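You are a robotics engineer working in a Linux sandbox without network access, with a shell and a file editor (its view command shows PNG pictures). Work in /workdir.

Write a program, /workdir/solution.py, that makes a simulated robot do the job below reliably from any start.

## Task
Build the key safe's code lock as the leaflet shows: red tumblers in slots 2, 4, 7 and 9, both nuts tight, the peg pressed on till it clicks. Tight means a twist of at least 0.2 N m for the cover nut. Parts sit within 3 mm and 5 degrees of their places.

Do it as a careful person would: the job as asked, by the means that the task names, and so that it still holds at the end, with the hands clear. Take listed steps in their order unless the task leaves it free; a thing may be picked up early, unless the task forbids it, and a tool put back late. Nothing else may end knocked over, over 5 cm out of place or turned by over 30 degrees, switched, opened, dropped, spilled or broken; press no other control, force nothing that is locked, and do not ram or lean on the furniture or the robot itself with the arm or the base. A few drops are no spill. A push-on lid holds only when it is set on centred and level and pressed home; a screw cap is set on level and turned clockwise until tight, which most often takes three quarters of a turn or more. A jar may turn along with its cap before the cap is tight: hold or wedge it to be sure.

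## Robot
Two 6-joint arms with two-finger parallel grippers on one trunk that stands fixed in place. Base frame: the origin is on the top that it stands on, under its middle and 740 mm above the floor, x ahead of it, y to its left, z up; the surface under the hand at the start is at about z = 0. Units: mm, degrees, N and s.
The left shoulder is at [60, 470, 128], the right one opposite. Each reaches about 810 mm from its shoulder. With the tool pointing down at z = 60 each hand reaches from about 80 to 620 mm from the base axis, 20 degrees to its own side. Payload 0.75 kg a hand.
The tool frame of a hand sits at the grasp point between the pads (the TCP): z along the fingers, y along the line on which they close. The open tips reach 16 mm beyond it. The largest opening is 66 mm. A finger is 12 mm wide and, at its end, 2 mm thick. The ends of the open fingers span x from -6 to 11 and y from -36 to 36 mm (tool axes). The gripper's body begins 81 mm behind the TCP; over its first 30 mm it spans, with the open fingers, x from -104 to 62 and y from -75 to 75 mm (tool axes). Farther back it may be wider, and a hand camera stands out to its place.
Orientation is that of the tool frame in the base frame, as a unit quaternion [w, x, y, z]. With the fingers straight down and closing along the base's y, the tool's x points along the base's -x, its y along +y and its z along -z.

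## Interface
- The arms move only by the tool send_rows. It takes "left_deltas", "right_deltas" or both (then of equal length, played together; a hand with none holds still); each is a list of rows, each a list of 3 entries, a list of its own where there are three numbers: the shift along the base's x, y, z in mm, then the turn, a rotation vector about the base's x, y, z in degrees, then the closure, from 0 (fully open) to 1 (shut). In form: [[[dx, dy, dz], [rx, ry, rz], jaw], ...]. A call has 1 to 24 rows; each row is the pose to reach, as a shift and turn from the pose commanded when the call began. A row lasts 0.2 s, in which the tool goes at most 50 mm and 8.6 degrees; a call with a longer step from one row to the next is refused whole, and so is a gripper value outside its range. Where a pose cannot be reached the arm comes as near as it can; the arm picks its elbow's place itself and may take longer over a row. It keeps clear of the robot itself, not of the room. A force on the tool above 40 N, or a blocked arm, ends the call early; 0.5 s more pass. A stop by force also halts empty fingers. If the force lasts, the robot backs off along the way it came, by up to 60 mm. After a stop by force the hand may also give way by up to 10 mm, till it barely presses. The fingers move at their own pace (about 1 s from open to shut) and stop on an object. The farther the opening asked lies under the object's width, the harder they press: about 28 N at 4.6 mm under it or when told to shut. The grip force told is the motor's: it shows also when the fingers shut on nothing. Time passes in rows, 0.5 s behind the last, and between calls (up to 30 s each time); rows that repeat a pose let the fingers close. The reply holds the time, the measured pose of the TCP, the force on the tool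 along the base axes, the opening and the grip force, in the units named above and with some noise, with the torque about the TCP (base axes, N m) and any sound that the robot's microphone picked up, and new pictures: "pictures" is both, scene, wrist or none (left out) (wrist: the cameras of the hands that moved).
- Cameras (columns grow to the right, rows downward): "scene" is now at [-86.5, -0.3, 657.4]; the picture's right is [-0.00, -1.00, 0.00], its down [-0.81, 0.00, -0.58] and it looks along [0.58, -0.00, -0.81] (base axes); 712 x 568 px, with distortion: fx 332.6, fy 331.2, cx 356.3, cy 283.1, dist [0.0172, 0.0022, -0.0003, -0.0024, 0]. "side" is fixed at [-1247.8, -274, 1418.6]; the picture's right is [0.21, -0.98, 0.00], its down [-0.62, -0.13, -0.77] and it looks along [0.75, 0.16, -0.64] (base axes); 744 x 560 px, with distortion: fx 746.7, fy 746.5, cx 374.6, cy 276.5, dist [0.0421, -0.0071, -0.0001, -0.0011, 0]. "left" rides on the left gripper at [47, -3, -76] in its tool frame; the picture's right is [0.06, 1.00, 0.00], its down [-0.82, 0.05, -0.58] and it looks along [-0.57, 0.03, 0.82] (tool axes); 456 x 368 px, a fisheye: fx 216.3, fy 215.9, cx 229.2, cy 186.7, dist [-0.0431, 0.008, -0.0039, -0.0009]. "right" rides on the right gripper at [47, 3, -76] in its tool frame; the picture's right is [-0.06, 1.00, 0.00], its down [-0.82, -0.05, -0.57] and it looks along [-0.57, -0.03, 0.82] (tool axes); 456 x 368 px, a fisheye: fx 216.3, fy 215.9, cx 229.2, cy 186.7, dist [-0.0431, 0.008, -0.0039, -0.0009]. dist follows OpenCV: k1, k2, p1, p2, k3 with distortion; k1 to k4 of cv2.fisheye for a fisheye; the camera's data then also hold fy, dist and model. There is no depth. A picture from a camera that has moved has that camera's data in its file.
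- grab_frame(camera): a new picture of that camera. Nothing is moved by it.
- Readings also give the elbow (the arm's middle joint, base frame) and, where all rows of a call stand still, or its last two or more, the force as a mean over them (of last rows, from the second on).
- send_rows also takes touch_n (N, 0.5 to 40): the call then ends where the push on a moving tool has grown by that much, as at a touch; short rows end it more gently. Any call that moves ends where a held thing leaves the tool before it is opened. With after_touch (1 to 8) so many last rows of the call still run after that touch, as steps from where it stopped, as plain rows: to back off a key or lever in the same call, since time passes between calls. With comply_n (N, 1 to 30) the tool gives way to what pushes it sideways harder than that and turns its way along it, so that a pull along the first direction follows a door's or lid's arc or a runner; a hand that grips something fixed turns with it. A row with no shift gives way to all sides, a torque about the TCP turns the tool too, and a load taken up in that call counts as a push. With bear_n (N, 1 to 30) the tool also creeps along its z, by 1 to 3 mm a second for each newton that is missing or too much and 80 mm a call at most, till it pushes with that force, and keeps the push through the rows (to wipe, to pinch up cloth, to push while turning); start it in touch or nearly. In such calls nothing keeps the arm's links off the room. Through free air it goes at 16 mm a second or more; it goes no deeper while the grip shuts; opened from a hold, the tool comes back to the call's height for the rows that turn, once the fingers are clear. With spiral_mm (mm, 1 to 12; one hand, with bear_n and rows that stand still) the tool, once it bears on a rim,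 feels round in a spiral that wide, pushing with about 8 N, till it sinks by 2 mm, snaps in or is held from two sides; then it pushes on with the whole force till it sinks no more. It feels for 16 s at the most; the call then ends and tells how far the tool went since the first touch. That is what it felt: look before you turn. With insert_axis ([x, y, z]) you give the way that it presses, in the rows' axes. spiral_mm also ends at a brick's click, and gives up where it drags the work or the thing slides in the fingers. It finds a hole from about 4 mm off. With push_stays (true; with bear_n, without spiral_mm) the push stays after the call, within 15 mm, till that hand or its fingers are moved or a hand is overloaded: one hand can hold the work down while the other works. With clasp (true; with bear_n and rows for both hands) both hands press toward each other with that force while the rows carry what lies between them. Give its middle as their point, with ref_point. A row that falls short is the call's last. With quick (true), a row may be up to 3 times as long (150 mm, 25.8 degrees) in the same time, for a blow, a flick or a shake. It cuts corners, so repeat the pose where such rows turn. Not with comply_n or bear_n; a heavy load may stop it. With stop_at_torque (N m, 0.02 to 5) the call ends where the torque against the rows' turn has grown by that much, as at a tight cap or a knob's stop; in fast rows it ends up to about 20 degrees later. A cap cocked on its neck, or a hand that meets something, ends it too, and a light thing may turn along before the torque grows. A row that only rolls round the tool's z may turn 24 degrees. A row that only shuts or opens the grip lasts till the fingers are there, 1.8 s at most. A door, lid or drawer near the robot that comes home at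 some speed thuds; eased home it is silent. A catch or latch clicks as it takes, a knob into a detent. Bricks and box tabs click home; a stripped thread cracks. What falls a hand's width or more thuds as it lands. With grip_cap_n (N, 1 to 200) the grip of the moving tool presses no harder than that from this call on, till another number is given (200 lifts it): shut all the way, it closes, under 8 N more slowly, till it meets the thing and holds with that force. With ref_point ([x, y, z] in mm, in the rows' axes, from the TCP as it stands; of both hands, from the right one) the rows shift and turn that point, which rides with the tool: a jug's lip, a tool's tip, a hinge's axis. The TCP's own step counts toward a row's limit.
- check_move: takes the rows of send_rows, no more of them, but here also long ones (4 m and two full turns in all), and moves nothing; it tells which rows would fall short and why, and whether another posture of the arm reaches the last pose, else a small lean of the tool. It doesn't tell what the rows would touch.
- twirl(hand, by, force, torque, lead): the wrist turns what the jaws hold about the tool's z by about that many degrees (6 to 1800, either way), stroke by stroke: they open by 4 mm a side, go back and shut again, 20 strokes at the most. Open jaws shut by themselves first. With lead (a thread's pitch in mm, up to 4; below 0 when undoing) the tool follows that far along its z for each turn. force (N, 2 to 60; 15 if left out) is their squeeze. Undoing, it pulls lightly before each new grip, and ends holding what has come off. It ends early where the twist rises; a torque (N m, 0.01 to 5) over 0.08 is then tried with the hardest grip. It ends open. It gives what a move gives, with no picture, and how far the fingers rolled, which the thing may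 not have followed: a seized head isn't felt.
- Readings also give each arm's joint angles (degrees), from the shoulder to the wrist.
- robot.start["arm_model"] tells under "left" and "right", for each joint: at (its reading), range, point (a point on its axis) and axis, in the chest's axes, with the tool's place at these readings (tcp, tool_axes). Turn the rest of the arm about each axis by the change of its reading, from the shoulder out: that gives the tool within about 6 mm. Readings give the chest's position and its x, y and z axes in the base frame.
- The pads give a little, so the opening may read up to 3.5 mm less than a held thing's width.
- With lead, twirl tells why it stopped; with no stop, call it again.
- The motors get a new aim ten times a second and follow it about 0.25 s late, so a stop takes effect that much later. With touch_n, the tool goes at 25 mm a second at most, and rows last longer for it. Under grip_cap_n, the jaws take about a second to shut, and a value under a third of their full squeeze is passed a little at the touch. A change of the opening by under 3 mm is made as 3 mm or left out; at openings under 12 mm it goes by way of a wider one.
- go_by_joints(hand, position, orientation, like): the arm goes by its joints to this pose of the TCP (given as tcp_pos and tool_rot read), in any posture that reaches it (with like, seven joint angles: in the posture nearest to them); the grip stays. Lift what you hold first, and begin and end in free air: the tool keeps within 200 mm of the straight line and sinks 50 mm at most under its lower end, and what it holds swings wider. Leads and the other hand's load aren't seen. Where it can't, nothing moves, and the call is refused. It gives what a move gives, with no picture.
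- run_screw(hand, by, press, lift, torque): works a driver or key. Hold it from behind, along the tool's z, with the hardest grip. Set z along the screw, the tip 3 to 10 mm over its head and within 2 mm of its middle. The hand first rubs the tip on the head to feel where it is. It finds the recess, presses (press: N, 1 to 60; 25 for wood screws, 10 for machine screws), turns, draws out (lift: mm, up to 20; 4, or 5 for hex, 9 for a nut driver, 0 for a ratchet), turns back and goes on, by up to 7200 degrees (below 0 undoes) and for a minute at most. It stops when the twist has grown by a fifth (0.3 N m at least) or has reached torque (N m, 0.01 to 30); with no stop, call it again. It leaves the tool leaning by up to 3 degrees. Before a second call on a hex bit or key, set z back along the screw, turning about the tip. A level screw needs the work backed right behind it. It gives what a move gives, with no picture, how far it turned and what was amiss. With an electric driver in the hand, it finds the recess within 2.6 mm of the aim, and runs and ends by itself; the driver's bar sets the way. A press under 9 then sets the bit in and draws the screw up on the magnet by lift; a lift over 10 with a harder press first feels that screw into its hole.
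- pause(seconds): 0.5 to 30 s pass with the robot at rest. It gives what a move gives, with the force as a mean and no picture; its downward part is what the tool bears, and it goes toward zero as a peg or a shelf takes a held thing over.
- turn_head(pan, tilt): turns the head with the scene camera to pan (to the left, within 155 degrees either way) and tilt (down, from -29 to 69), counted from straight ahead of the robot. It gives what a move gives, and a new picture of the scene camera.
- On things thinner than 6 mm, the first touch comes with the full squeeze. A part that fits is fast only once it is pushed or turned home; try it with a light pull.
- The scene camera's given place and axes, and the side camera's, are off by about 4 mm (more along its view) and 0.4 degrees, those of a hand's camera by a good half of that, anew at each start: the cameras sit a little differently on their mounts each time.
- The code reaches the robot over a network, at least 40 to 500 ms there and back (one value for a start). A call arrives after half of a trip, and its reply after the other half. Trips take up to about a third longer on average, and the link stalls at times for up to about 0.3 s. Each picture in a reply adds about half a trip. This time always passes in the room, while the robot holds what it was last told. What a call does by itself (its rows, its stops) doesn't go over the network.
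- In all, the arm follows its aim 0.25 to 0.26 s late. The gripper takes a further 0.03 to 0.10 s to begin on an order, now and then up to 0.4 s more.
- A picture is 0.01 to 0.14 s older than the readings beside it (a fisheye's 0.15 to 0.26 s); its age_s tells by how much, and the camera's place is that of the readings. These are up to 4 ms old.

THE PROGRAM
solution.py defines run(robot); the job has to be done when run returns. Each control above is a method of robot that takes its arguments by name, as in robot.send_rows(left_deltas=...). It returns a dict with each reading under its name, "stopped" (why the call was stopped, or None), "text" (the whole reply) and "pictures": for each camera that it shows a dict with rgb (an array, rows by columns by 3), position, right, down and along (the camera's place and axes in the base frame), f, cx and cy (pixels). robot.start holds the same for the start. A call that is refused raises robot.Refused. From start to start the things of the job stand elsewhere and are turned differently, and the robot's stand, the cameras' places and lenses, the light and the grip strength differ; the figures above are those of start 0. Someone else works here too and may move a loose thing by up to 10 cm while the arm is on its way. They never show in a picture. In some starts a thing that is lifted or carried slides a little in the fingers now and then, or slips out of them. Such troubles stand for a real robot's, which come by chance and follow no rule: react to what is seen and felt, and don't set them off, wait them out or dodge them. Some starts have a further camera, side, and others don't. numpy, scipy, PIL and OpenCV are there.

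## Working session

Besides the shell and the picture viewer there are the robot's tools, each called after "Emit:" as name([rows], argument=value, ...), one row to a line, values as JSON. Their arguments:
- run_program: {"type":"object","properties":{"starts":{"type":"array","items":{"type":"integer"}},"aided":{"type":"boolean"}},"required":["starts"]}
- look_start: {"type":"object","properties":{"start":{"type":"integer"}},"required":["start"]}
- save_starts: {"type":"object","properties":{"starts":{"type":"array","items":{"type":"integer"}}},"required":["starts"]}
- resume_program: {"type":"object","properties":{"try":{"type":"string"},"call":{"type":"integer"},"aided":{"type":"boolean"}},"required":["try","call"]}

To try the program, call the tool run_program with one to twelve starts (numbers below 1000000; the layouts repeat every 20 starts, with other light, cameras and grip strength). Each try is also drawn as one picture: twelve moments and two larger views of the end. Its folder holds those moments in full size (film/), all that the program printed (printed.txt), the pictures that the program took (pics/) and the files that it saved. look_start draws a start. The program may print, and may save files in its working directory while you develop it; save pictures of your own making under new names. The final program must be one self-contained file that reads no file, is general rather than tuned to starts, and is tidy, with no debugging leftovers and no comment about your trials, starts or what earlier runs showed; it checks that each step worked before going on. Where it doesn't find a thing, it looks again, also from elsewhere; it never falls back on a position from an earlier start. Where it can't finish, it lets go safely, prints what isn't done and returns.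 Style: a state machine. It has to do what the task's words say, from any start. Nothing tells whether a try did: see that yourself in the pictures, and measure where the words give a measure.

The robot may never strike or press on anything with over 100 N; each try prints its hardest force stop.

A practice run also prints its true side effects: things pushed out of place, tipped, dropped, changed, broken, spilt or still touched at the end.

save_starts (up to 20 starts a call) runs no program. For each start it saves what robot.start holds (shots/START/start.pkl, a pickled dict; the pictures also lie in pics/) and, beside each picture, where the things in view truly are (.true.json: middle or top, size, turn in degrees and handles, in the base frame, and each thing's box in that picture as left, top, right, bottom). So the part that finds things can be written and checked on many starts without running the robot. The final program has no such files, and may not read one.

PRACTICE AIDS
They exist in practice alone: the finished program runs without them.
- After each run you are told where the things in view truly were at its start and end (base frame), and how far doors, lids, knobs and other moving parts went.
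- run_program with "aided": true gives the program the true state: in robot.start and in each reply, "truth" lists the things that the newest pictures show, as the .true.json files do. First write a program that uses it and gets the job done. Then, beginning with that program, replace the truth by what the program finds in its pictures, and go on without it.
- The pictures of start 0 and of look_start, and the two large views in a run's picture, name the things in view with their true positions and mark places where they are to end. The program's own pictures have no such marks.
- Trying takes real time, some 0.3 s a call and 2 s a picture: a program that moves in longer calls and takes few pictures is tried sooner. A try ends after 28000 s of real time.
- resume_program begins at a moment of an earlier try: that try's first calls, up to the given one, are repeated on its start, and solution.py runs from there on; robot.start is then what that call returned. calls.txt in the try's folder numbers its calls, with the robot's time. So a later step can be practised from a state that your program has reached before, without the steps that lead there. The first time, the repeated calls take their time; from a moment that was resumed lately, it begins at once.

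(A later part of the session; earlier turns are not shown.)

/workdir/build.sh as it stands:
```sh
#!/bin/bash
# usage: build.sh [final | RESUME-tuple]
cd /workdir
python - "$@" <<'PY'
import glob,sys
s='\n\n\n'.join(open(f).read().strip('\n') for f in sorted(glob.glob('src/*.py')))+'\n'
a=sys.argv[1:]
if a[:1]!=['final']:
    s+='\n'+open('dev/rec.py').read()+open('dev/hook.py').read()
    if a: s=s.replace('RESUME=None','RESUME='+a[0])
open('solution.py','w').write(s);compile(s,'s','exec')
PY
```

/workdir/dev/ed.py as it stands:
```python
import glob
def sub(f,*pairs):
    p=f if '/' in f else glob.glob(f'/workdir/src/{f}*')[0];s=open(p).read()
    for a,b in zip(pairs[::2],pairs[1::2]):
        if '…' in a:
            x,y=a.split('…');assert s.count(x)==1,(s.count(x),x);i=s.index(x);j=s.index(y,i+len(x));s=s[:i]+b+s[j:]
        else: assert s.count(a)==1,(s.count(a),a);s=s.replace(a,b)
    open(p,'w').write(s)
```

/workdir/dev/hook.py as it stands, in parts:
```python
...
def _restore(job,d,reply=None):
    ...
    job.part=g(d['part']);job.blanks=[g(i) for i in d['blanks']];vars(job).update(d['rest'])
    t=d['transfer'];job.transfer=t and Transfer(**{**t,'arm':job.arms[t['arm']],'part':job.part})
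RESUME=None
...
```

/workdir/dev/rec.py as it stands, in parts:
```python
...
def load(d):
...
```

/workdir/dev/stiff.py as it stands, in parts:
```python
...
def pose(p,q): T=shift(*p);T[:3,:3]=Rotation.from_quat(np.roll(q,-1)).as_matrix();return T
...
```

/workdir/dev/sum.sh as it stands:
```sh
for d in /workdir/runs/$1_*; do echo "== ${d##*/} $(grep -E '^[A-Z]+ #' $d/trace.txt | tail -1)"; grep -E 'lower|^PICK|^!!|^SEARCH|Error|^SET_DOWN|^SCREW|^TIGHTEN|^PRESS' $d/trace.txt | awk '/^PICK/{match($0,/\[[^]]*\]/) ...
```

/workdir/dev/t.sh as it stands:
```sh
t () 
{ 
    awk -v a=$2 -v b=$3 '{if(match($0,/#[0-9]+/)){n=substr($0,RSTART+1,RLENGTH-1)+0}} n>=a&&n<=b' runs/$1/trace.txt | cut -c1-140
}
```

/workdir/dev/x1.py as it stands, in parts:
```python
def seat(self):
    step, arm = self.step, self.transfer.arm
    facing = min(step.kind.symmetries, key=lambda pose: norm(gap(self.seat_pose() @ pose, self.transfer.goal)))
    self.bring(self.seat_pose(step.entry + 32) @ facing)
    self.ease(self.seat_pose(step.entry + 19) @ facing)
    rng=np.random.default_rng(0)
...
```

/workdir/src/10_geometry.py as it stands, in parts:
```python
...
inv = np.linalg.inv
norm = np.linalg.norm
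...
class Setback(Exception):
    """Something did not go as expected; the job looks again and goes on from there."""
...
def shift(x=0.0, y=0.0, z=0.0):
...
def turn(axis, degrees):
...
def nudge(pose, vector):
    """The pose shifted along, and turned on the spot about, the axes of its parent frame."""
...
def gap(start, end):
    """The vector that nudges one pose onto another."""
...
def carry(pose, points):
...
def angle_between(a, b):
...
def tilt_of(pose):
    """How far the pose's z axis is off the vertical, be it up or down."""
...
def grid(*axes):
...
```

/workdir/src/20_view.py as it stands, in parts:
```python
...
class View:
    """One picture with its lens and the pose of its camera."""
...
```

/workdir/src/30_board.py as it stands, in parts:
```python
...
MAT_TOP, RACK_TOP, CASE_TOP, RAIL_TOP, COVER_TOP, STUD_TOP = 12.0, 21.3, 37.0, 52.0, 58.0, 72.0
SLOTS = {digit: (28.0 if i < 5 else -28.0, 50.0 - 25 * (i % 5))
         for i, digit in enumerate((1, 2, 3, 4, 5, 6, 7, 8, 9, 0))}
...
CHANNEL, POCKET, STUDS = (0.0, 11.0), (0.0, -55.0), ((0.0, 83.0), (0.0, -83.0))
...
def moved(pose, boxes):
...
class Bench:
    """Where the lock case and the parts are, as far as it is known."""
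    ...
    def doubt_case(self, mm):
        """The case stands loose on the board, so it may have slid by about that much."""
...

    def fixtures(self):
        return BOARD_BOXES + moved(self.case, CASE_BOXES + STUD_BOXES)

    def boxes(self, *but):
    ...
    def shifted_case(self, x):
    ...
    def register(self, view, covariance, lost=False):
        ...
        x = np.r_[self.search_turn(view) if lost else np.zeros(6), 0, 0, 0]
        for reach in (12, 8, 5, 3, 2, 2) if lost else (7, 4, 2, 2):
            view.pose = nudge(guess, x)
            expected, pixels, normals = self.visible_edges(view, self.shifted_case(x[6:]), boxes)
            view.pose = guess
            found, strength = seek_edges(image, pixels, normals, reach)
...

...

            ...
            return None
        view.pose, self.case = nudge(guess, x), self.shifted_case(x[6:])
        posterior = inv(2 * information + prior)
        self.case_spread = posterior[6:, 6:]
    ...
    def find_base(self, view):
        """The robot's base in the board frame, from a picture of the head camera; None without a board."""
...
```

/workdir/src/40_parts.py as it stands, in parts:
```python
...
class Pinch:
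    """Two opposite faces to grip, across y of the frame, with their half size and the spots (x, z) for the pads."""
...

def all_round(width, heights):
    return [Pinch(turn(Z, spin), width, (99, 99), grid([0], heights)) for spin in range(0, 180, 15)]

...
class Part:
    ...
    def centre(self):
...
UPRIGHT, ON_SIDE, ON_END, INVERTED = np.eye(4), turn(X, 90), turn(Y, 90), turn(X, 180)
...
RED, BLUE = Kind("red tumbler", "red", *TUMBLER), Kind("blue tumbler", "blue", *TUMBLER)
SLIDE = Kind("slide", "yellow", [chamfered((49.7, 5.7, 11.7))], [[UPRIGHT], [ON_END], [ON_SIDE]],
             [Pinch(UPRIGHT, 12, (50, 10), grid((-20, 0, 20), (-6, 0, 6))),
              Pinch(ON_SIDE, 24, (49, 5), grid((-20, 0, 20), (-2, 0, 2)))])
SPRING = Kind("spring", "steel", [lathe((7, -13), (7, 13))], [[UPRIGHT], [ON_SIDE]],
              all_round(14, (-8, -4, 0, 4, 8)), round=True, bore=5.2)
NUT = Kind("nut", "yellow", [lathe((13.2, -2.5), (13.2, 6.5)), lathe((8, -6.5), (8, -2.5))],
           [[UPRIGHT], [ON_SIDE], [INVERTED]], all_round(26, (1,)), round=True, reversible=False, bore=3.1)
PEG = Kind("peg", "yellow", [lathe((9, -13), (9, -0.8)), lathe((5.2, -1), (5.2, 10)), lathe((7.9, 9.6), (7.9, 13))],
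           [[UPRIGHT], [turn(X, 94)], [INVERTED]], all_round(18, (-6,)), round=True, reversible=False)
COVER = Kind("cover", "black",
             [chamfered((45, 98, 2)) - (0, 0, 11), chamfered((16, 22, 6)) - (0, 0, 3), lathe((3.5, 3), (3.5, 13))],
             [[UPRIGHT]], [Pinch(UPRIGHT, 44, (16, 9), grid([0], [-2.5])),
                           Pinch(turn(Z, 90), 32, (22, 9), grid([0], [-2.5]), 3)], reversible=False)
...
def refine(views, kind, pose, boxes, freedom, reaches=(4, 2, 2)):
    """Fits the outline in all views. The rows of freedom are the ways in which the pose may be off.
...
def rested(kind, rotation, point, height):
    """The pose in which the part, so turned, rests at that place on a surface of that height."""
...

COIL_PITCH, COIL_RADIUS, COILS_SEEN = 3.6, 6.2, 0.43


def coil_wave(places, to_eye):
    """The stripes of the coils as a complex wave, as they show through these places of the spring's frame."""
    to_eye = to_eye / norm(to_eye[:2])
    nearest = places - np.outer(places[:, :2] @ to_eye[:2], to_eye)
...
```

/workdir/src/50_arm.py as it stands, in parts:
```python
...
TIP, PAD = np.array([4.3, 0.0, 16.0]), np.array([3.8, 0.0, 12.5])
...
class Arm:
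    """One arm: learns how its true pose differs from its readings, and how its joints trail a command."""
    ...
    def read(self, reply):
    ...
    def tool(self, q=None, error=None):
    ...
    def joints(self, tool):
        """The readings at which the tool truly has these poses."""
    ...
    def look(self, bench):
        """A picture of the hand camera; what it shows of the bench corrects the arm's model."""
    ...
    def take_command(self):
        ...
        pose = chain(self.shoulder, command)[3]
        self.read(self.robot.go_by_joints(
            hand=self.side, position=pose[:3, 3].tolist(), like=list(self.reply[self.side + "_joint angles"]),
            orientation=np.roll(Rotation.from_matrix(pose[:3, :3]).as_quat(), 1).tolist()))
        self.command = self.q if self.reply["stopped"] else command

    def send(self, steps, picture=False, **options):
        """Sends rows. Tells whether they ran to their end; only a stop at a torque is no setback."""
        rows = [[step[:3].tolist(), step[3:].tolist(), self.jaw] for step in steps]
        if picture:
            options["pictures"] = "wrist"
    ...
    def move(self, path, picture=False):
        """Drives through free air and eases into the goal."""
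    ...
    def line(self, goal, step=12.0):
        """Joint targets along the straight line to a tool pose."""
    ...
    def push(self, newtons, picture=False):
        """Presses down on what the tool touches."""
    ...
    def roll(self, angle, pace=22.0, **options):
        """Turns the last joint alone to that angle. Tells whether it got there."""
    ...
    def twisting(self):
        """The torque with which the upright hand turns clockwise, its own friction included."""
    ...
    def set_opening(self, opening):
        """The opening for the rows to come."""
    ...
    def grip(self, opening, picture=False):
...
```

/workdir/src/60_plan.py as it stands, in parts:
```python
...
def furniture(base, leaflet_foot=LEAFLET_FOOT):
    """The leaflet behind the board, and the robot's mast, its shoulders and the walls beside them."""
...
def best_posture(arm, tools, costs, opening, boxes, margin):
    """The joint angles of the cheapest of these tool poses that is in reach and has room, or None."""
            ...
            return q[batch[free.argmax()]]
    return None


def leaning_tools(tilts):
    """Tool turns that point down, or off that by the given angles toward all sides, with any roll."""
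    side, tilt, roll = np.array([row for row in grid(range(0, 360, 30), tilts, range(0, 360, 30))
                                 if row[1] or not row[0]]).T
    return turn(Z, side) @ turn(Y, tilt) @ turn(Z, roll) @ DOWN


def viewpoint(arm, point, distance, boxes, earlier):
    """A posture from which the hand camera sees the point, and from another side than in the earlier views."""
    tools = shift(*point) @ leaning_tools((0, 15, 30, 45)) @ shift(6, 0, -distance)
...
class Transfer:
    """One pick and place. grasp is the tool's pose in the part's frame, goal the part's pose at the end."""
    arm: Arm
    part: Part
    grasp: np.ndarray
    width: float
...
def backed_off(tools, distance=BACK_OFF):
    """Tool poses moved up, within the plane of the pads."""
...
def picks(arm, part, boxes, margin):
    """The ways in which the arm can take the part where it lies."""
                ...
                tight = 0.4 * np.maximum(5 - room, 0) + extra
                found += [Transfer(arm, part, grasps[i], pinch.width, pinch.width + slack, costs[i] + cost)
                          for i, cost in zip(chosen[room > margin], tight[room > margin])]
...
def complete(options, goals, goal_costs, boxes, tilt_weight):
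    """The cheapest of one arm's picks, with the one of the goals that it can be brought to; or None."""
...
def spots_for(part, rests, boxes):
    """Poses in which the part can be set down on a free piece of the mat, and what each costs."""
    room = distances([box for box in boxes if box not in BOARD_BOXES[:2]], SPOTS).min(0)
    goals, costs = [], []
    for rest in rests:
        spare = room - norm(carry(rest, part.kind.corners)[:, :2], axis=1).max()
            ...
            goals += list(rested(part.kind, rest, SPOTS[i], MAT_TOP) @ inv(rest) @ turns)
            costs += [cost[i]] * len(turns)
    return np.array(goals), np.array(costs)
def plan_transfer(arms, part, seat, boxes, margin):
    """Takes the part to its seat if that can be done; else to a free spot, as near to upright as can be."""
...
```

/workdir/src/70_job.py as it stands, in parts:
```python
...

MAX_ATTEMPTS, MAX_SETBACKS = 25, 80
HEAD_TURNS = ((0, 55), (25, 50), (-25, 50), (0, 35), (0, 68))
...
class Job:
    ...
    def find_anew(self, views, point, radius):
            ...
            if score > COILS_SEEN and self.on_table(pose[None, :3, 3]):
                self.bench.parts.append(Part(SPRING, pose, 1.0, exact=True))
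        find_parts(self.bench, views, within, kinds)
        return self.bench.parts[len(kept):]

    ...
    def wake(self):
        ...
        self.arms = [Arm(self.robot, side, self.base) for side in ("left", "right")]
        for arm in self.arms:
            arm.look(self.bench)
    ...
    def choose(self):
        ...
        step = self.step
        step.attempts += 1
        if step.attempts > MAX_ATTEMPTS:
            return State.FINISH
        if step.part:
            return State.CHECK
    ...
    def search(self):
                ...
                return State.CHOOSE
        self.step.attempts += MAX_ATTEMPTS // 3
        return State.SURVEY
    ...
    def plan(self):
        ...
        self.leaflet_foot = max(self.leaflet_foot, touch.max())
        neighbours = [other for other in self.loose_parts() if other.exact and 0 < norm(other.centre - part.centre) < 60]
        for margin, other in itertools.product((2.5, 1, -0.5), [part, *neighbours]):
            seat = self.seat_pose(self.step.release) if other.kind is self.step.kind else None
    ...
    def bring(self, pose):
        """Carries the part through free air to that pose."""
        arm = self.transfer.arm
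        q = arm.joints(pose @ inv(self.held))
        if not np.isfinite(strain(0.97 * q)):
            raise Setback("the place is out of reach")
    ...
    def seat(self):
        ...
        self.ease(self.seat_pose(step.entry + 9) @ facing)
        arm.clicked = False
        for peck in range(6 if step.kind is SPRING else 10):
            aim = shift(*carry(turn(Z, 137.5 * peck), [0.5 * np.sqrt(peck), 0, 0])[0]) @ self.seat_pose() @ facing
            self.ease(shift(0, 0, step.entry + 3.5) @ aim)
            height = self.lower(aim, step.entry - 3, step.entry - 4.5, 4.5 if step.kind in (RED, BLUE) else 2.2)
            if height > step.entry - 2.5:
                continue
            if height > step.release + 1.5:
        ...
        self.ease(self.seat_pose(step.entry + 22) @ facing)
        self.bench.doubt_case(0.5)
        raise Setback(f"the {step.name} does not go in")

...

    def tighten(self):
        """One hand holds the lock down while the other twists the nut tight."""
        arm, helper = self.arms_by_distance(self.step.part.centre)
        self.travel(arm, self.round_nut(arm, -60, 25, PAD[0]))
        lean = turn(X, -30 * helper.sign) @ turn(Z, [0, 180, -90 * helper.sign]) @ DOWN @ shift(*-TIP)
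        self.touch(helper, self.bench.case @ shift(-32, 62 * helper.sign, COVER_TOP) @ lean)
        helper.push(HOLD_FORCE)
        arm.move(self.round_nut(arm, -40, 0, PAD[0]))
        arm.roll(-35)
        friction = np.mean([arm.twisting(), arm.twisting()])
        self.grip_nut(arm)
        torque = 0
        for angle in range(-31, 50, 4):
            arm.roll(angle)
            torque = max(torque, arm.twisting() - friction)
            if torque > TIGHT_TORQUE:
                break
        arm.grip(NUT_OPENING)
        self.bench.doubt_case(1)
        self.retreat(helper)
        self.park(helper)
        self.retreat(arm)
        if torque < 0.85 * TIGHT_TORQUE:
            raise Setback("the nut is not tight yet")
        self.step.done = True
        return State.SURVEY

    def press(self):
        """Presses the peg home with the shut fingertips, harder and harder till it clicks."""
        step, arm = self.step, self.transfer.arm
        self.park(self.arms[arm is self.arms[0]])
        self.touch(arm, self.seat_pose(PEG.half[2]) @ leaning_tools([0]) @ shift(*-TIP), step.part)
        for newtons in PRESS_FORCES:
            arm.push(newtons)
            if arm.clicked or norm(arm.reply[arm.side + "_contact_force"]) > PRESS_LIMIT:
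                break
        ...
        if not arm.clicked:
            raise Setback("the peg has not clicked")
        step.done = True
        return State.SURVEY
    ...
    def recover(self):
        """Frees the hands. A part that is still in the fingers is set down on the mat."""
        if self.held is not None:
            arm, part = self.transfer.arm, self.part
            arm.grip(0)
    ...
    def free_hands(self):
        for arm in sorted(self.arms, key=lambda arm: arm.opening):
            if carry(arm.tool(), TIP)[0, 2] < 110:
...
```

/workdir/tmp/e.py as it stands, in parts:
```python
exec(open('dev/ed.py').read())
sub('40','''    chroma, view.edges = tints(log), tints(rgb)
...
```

```bash
cd /workdir && cp -r src old/src_030 && python - <<'E'
exec(open('dev/ed.py').read())
sub('40','all_round(26, (1,)), round=True, reversible=False, bore=3.1)','all_round(26, (-1.5, 1, 4)), round=True, reversible=False, bore=3.1)',
 'all_round(18, (-6,))','all_round(18, (-6, -3.5))','\n\n\n\n\nCOIL_PITCH','\n\n\nCOIL_PITCH',
 '''def all_round(width, heights):
    return [Pinch(turn(Z, spin), width, (99, 99), grid([0], heights)) for spin in range(0, 180, 15)]''',
 '''def all_round(width, height, offsets):
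    """Pinches across a turned shape, best at that height."""
    return [Pinch(shift(0, 0, height) @ turn(Z, spin), width, (99, 99), grid([0], offsets))
            for spin in range(0, 180, 15)]''',
 'all_round(14, (-8,','all_round(14, 0, (-8,','all_round(26, (-1.5, 1, 4))','all_round(26, 1, (-2.5, 0, 3))','all_round(18, (-6, -3.5))','all_round(18, -6, (0, 2.5))')
sub('50','''        self.read(self.robot.go_by_joints(…    def send(''','''        try:
            self.read(self.robot.go_by_joints(
                hand=self.side, position=pose[:3, 3].tolist(), like=list(self.reply[self.side + "_joint angles"]),
                orientation=np.roll(Rotation.from_matrix(pose[:3, :3]).as_quat(), 1).tolist()))
            self.command = self.q if self.reply["stopped"] else command
        except self.robot.Refused:  # after a stop, the robot holds the pose that it reads
            self.command = self.q

''','''    def twisting(self):…    def set_opening''','''    def twist_to(self, angle):
        """Rolls the upright hand clockwise. Gives the torque with which it ends, its own friction included."""
        self.roll(angle)
        return self.reply[self.side + "_moment"][2]

''')
sub('60','''    return None




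def plan_set_down…MAT_TOP))''','''    return None


def plan_set_down(transfer, boxes):
    """A spot for the part in the fingers: resting on a face if that can be done, else as it hangs, or where it was."""
    part, transfer = transfer.part, replace(transfer, to_seat=False)
    hanging = shift(*-part.centre) @ part.pose
    for rests in [] if part.kind is COVER else [*part.kind.rests, [hanging]]:
        plan = complete([transfer], *spots_for(part, rests, boxes), boxes, 0.7)
        if plan:
            return plan
    return replace(transfer, goal=transfer.origin)''',')MAT_TOP))',')',
 '''grasp is the tool's pose in the part's frame, goal the part's pose at the end."""
    arm: Arm
    part: Part
''','''The part goes from origin to goal; grasp is the tool's pose in the part's frame."""
    arm: Arm
    part: Part
    origin: np.ndarray
''','Transfer(arm, part, grasps[i]','Transfer(arm, part, part.pose, grasps[i]')
sub('70','MAX_ATTEMPTS, MAX_SETBACKS = 25, 80','ATTEMPT_LIMITS = {State.CHOOSE: 60, State.PLAN: 60, State.RECOVER: 66}',
 '''NUT_OPENING, STROKE,…def ways_to_slide''','''NUT_OPENING, STROKE = 36.0, 150.0
RUN_DOWN_TORQUE, LEAST_TORQUE, TIGHT_TORQUE = 0.1, 0.26, 0.33
PRESS_FORCES, PRESS_LIMIT = range(6, 35, 3), 35.0


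''','''        state, setbacks = State.WAKE, 0…    @property''','''        state = State.WAKE
        while state is not State.END:
            try:
                state = getattr(self, state.name.lower())()
            except (Setback, self.robot.Refused) as trouble:
                print(f"{state.name.lower()}: {trouble}")
                state = State.RECOVER if self.arms and self.step else State.FINISH
            if state in ATTEMPT_LIMITS:
                self.step.attempts += 1
                state = state if self.step.attempts < ATTEMPT_LIMITS[state] else State.FINISH

''','''                self.bench.parts.append(Part(SPRING, pose, 1.0, exact=True))
''','''                self.bench.parts.append(Part(SPRING, pose, 1.0, exact=True))
                kinds.remove(SPRING)
''','''        step.attempts += 1
        if step.attempts > MAX_ATTEMPTS:
            return State.FINISH
''','','self.step.attempts += MAX_ATTEMPTS // 3','self.step.attempts += ATTEMPT_LIMITS[State.CHOOSE] // 3',
'''        for attempt in range(4):…        else:
            raise Setback(f"the fingers''','''        misses = [np.zeros(3)]
        for attempt in range(6):
            aim = shift(*-np.mean(misses, 0)) @ part.pose @ transfer.grasp
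            if attempt:
                arm.move(arm.line(backed_off(aim, 7)))
            arm.move(arm.line(aim, 8), picture=True)
            misses.append(gap(aim, arm.tool())[:3].clip(-3, 3))
            self.follow_part(arm.look(self.bench))
            if norm(gap(planned, inv(arm.tool()) @ part.pose)[:3]) < 1.8 + 0.4 * attempt:
                break
''','''        arm.clicked = False
''','''        arm.clicked, misses = False, [np.zeros(2)]
''','''            aim = shift(*carry(turn(Z, 137.5 * peck), [0.5 * np.sqrt(peck), 0, 0])[0]) @ self.seat_pose() @ facing
''','''            spiral = 0.45 * np.sqrt(peck) * turn(Z, 137.5 * peck)[:2, 0]
            aim = shift(*spiral - np.mean(misses, 0)) @ self.seat_pose() @ facing
''','range(6 if step.kind is SPRING else 10)','range(6 if step.kind is SPRING else 12)','''            if height > step.entry - 2.5:
''','''            misses.append(gap(aim, arm.tool() @ self.held)[:2])
            if height > step.entry - 2.5:
''','''    def touch(self, arm, tools, *but):…    def press(self)''','''    def tighten(self):
        """Twists the nut on in small steps till the torque is well over what counts as tight."""
        arm = self.arms_by_distance(self.step.part.centre)[0]
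        self.travel(arm, self.round_nut(arm, -60, 25, PAD[0]))
        arm.move(self.round_nut(arm, -60, 0, PAD[0]))
        friction = np.mean([arm.twist_to(angle) for angle in range(-56, -40, 4)])
        self.grip_nut(arm)
        arm.push(3)
        torques = []
        for angle in range(-40, 50, 4):
            torques.append(arm.twist_to(angle) - friction)
            if np.sum(torques[-2:]) / 2 > TIGHT_TORQUE:
                break
        arm.grip(NUT_OPENING)
        self.bench.doubt_case(1)
        self.retreat(arm)
        if np.convolve(torques, [0.5, 0.5]).max() < LEAST_TORQUE:
            raise Setback("the nut is not tight yet")
        self.step.done = True
        return State.SURVEY

    def touch_peg(self, arm):
        """Brings the shut fingertips down on the peg."""
        arm.set_opening(0)
        above = self.seat_pose(PEG.half[2] + 14) @ leaning_tools([0]) @ shift(*-TIP)
        q = best_posture(arm, above, 0, 0, self.obstacles(self.step.part), 5)
        if q is None:
            raise Setback("no room to press")
        in_case = inv(self.bench.case) @ shift(0, 0, -14) @ arm.tool(q)
        self.travel(arm, q)
        arm.move(arm.line(shift(0, 0, 4) @ self.bench.case @ in_case, 5), picture=True)
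        arm.look(self.bench)
        arm.move(arm.line(shift(0, 0, -1.5) @ self.bench.case @ in_case, 5))

''','''        step, arm = self.step, self.transfer.arm
        self.park(self.arms[arm is self.arms[0]])
        self.touch(arm, self.seat_pose(PEG.half[2]) @ leaning_tools([0]) @ shift(*-TIP), step.part)
''','''        arm = self.transfer.arm
        self.touch_peg(arm)
''','''            raise Setback("the peg has not clicked")
        step.done''','''            raise Setback("the peg has not clicked")
        self.step.done''','for arm in sorted(self.arms, key=lambda arm: arm.opening):','for arm in self.arms:',
'''        neighbours = [other for other in self.loose_parts() if other.exact and 0 < norm(other.centre - part.centre) < 60]
        for margin, other in itertools.product((2.5, 1, -0.5), [part, *neighbours]):''','''        near = [other for other in self.loose_parts() if other.exact and 0 < norm(other.centre - part.centre) < 60]
        for margin, other in itertools.product((2.5, 1, -0.5), [part, *near]):''')
sub('dev/hook.py',"Transfer(**{**t,","Transfer(**{'origin':job.part.pose,**t,")
E
cat > dev/t_flip.py <<'E'
exec(open('dev/lib.py').read())
rng=np.random.default_rng(0)
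for s in (0,7,18):
    o=pickle.load(open(f'shots/{s}/start.pkl','rb'));B=Bench();b=B.find_base(View(o['pictures']['scene']))
    class F: start=o
    arms=[Arm(F,h,b) for h in('left','right')]
    for k,seat in {NUT:shift(0,83,70),PEG:shift(0,0,88),SLIDE:shift(*CHANNEL,39)@turn(Z,90),RED:shift(*SLOTS[4],41)}.items():
        bx=B.boxes()+furniture(b)+(moved(shift(0,0,67),COVER.boxes) if k in(NUT,PEG) else []);out=[]
        for rest in sum(k.rests[1:],[]):
            for i in range(3):
                p=Part(k,rested(k,turn(Z,rng.uniform(0,360))@rest,(rng.choice([125,155]),rng.choice([-60,60])),12));line=f'{angle_between(p.pose[:3,2],[0,0,1]):.0f}'
                for _ in range(4):
                    pl=plan_transfer(arms,p,seat,bx,2.5)
                    if not pl: line+=' NONE';break
                    line+=f'({tilt_of(p.pose@pl.grasp):.0f}/{tilt_of(pl.goal@pl.grasp):.0f})'+('S' if pl.to_seat else f'{angle_between(pl.goal[:3,2],[0,0,1]):.0f}');p.pose=pl.goal
                    if pl.to_seat: break
                out.append(line)
        print(s,k.name,*out)
E
time python dev/t_flip.py
```

```text
0 nut 90(40/50)S 90(50/40)S 90(40/50)S 180(40/50)90(30/60)S 180(40/50)90(30/60)S 180(40/50)90(30/60)S
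0 peg 94(34/60)S 94(34/60)S 94(24/70)S 180(50/36)94(34/60)S 180(50/36)94(34/60)S 180(50/36)94(34/60)S
0 slide 90(60/30)S 90(60/30)S 90(60/30)S 90(40/50)90(60/30)S 90(30/60)90(60/30)S 90(30/60)90(60/30)S
0 red tumbler 90(40/50)180(0/0)S 90(40/50)180(0/0)S 90(40/50)180(0/0)S 90(40/50)S 90(40/50)S 90(50/40)S
7 nut 90(50/40)S 90(30/60)S 90(30/60)S 180(40/50)90(50/40)S 180(40/50)90(50/40)S 180(40/50)90(50/40)S
7 peg 94(6/6)94(6/6)94(6/6)94(6/6)94 94(6/6)94(54/40)S 94(6/6)94(54/40)S 180(50/36)94(44/50)S 180(50/36)94(44/50)S 180(40/46)94(44/50)S
7 slide 90(60/30)S 90(60/30)S 90(60/30)S 90(40/50)90(60/30)S 90(40/50)90(60/30)S 90(40/50)90(60/30)S
7 red tumbler 90(40/50)0(10/10)S 90(0/0)90(30/60)0(10/10)S 90(0/0)90(30/60)180(10/10)S 90(40/50)S 90(40/50)S 90(20/70)S
18 nut 90(42/50)S 90(30/60)S 90(50/40)S 180(40/50)90(30/60)S 180(40/50)90(30/60)S 180(40/50)90(30/60)S
18 peg 94(54/40)S 94(44/50)S 94(24/70)S 180(50/36)94(44/50)S 180(50/36)94(44/50)S 180(40/46)94(24/70)S
18 slide 90(60/30)S 90(50/40)180(0/0)S 90(60/30)S 90(30/60)90(60/30)S 90(30/60)90(60/30)S 90(40/50)90(60/30)S
18 red tumbler 90(30/60)0(0/0)S 90(0/0)90(30/60)0(0/0)S 90(30/60)0(0/0)S 90(40/50)S 90(40/50)S 90(50/40)S
real	0m33.546s
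user	0m50.182s
sys	0m0.204s
```

```bash
cd /workdir && python - <<'E'
exec(open('dev/ed.py').read())
sub('60','''free piece of the mat, and what each costs."""''','''free piece of the mat, and what each costs.

    A lying part is easiest to stand up when its top points toward the robot.
    """''','costs += [cost[i]] * len(turns)','costs += list(cost[i] + 2 * turns[:, 0, 2])')
E
python dev/t_flip.py; ./build.sh "('029_start38',388)"; grep -n '#388' runs/029_start38/trace.txt
```

```text
0 nut 90(40/50)S 90(50/40)S 90(40/50)S 180(40/50)90(30/60)S 180(40/50)90(30/60)S 180(40/50)90(30/60)S
0 peg 94(34/60)S 94(34/60)S 94(24/70)S 180(40/46)94(24/70)S 180(40/46)94(24/70)S 180(40/46)94(24/70)S
0 slide 90(60/30)S 90(60/30)S 90(60/30)S 90(40/50)90(60/30)S 90(30/60)90(60/30)S 90(20/70)90(60/30)S
0 red tumbler 90(40/50)180(0/0)S 90(40/50)180(0/0)S 90(40/50)180(0/0)S 90(40/50)S 90(40/50)S 90(50/40)S
7 nut 90(50/40)S 90(30/60)S 90(30/60)S 180(40/50)90(30/60)S 180(40/50)90(30/60)S 180(40/50)90(30/60)S
7 peg 94(6/6)94(24/70)S 94(6/6)94(24/70)S 94(6/6)94(24/70)S 180(40/46)94(24/70)S 180(40/46)94(24/70)S 180(40/46)94(24/70)S
7 slide 90(60/30)S 90(60/30)S 90(60/30)S 90(30/60)90(60/30)S 90(40/50)90(60/30)S 90(30/60)90(60/30)S
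7 red tumbler 90(40/50)0(10/10)S 90(0/0)90(0/0)90(0/0)90(0/0)90 90(0/0)90(0/0)90(0/0)90(0/0)90 90(40/50)S 90(40/50)S 90(20/70)S
18 nut 90(42/50)S 90(30/60)S 90(50/40)S 180(40/50)90(30/60)S 180(40/50)90(30/60)S 180(40/50)90(30/60)S
18 peg 94(54/40)S 94(44/50)S 94(24/70)S 180(40/46)94(24/70)S 180(40/46)94(24/70)S 180(40/46)94(24/70)S
18 slide 90(60/30)S 90(50/40)180(0/0)S 90(60/30)S 90(40/50)90(60/30)S 90(30/60)90(60/30)S 90(40/50)90(60/30)S
18 red tumbler 90(30/60)0(0/0)S 90(0/0)90(0/0)90(0/0)90(0/0)90 90(30/60)0(0/0)S 90(40/50)S 90(40/50)S 90(50/40)S
341:CHOOSE #388 t711 [left nut] 
342:INSPECT #388 t711 [left nut] nut [228.4 -50.5 11.9]
```

Emit:
resume_program(try="029_start38", call=388, aided=true)

```text
start 38: the program ran to its end; ended at 1535 s after 471 calls; force stops 0; side effects: none; picture: runs/032_start38/film.png
truly, at the start (base frame, mm): lock slide middle [353.0, 184.0, 24.0], turned -43.0 degrees; return spring middle [424.0, 59.0, 7.0], turned 88.0 degrees; plain tumbler middle [202.0, 287.0, 26.0], turned 156.0 degrees; code tumbler middle [361.0, 260.0, 26.0], turned 178.0 degrees; plain tumbler middle [70.0, -24.0, 14.0], turned 148.0 degrees; code tumbler middle [198.0, 215.0, 16.0], turned -5.0 degrees; plain tumbler middle [290.0, 259.0, 26.0], turned 51.0 degrees; plain tumbler middle [93.0, 164.0, 26.0], turned -75.0 degrees; code tumbler middle [335.0, 320.0, 26.0], turned 160.0 degrees; plain tumbler middle [120.0, 247.0, 26.0], turned 79.0 degrees; code tumbler middle [177.0, 349.0, 26.0], turned -157.0 degrees; plain tumbler middle [226.0, 146.0, 26.0], turned -49.0 degrees; lock cover middle [175.0, -235.0, 33.0], turned -90.0 degrees; cover nut middle [432.0, -51.0, 14.0], turned -100.0 degrees; cover nut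 middle [382.0, -294.0, 19.0], turned -122.0 degrees; key peg middle [374.0, -253.0, 21.0], turned -141.0 degrees
truly, at the end (base frame, mm): lock slide middle [208.0, 10.0, 36.0], turned -87.0 degrees; return spring middle [211.0, -56.0, 37.0], turned 75.0 degrees; plain tumbler middle [183.0, -52.0, 38.0], turned -87.0 degrees; code tumbler middle [235.0, 26.0, 38.0], turned -87.0 degrees; plain tumbler middle [237.0, 1.0, 38.0], turned 93.0 degrees; code tumbler middle [182.0, -27.0, 38.0], turned -87.0 degrees; plain tumbler middle [181.0, -2.0, 38.0], turned 93.0 degrees; plain tumbler middle [239.0, -49.0, 38.0], turned 93.0 degrees; code tumbler middle [238.0, -24.0, 38.0], turned -87.0 degrees; plain tumbler middle [178.0, 48.0, 38.0], turned 93.0 degrees; plain tumbler middle [234.0, 51.0, 38.0], turned 93.0 degrees; lock cover middle [208.0, -1.0, 66.0], turned -87.0 degrees; cover nut middle [204.0, 82.0, 64.0], turned 168.0 degrees; cover nut middle [213.0, -84.0, 64.0], turned -139.0 degrees; key peg middle [208.0, -1.0, 85.0], turned 0.0 degrees; letter box door of flat 7 middle [162.0, -596.0, 267.0], turned to 0.0 degrees (shut 0.0, open 88.0)
truly, parts that move: letter box door of flat 7 turns from 0 (shut) to 88 (open) degrees: 0 at the start, 0 to 0 on the way, 0 at the end
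done 16 calls 859 attempts [1, 6, 1, 1, 1, 1, 1, 1, 1, 1, 1, 1, 1, 4, 38, 2]
```

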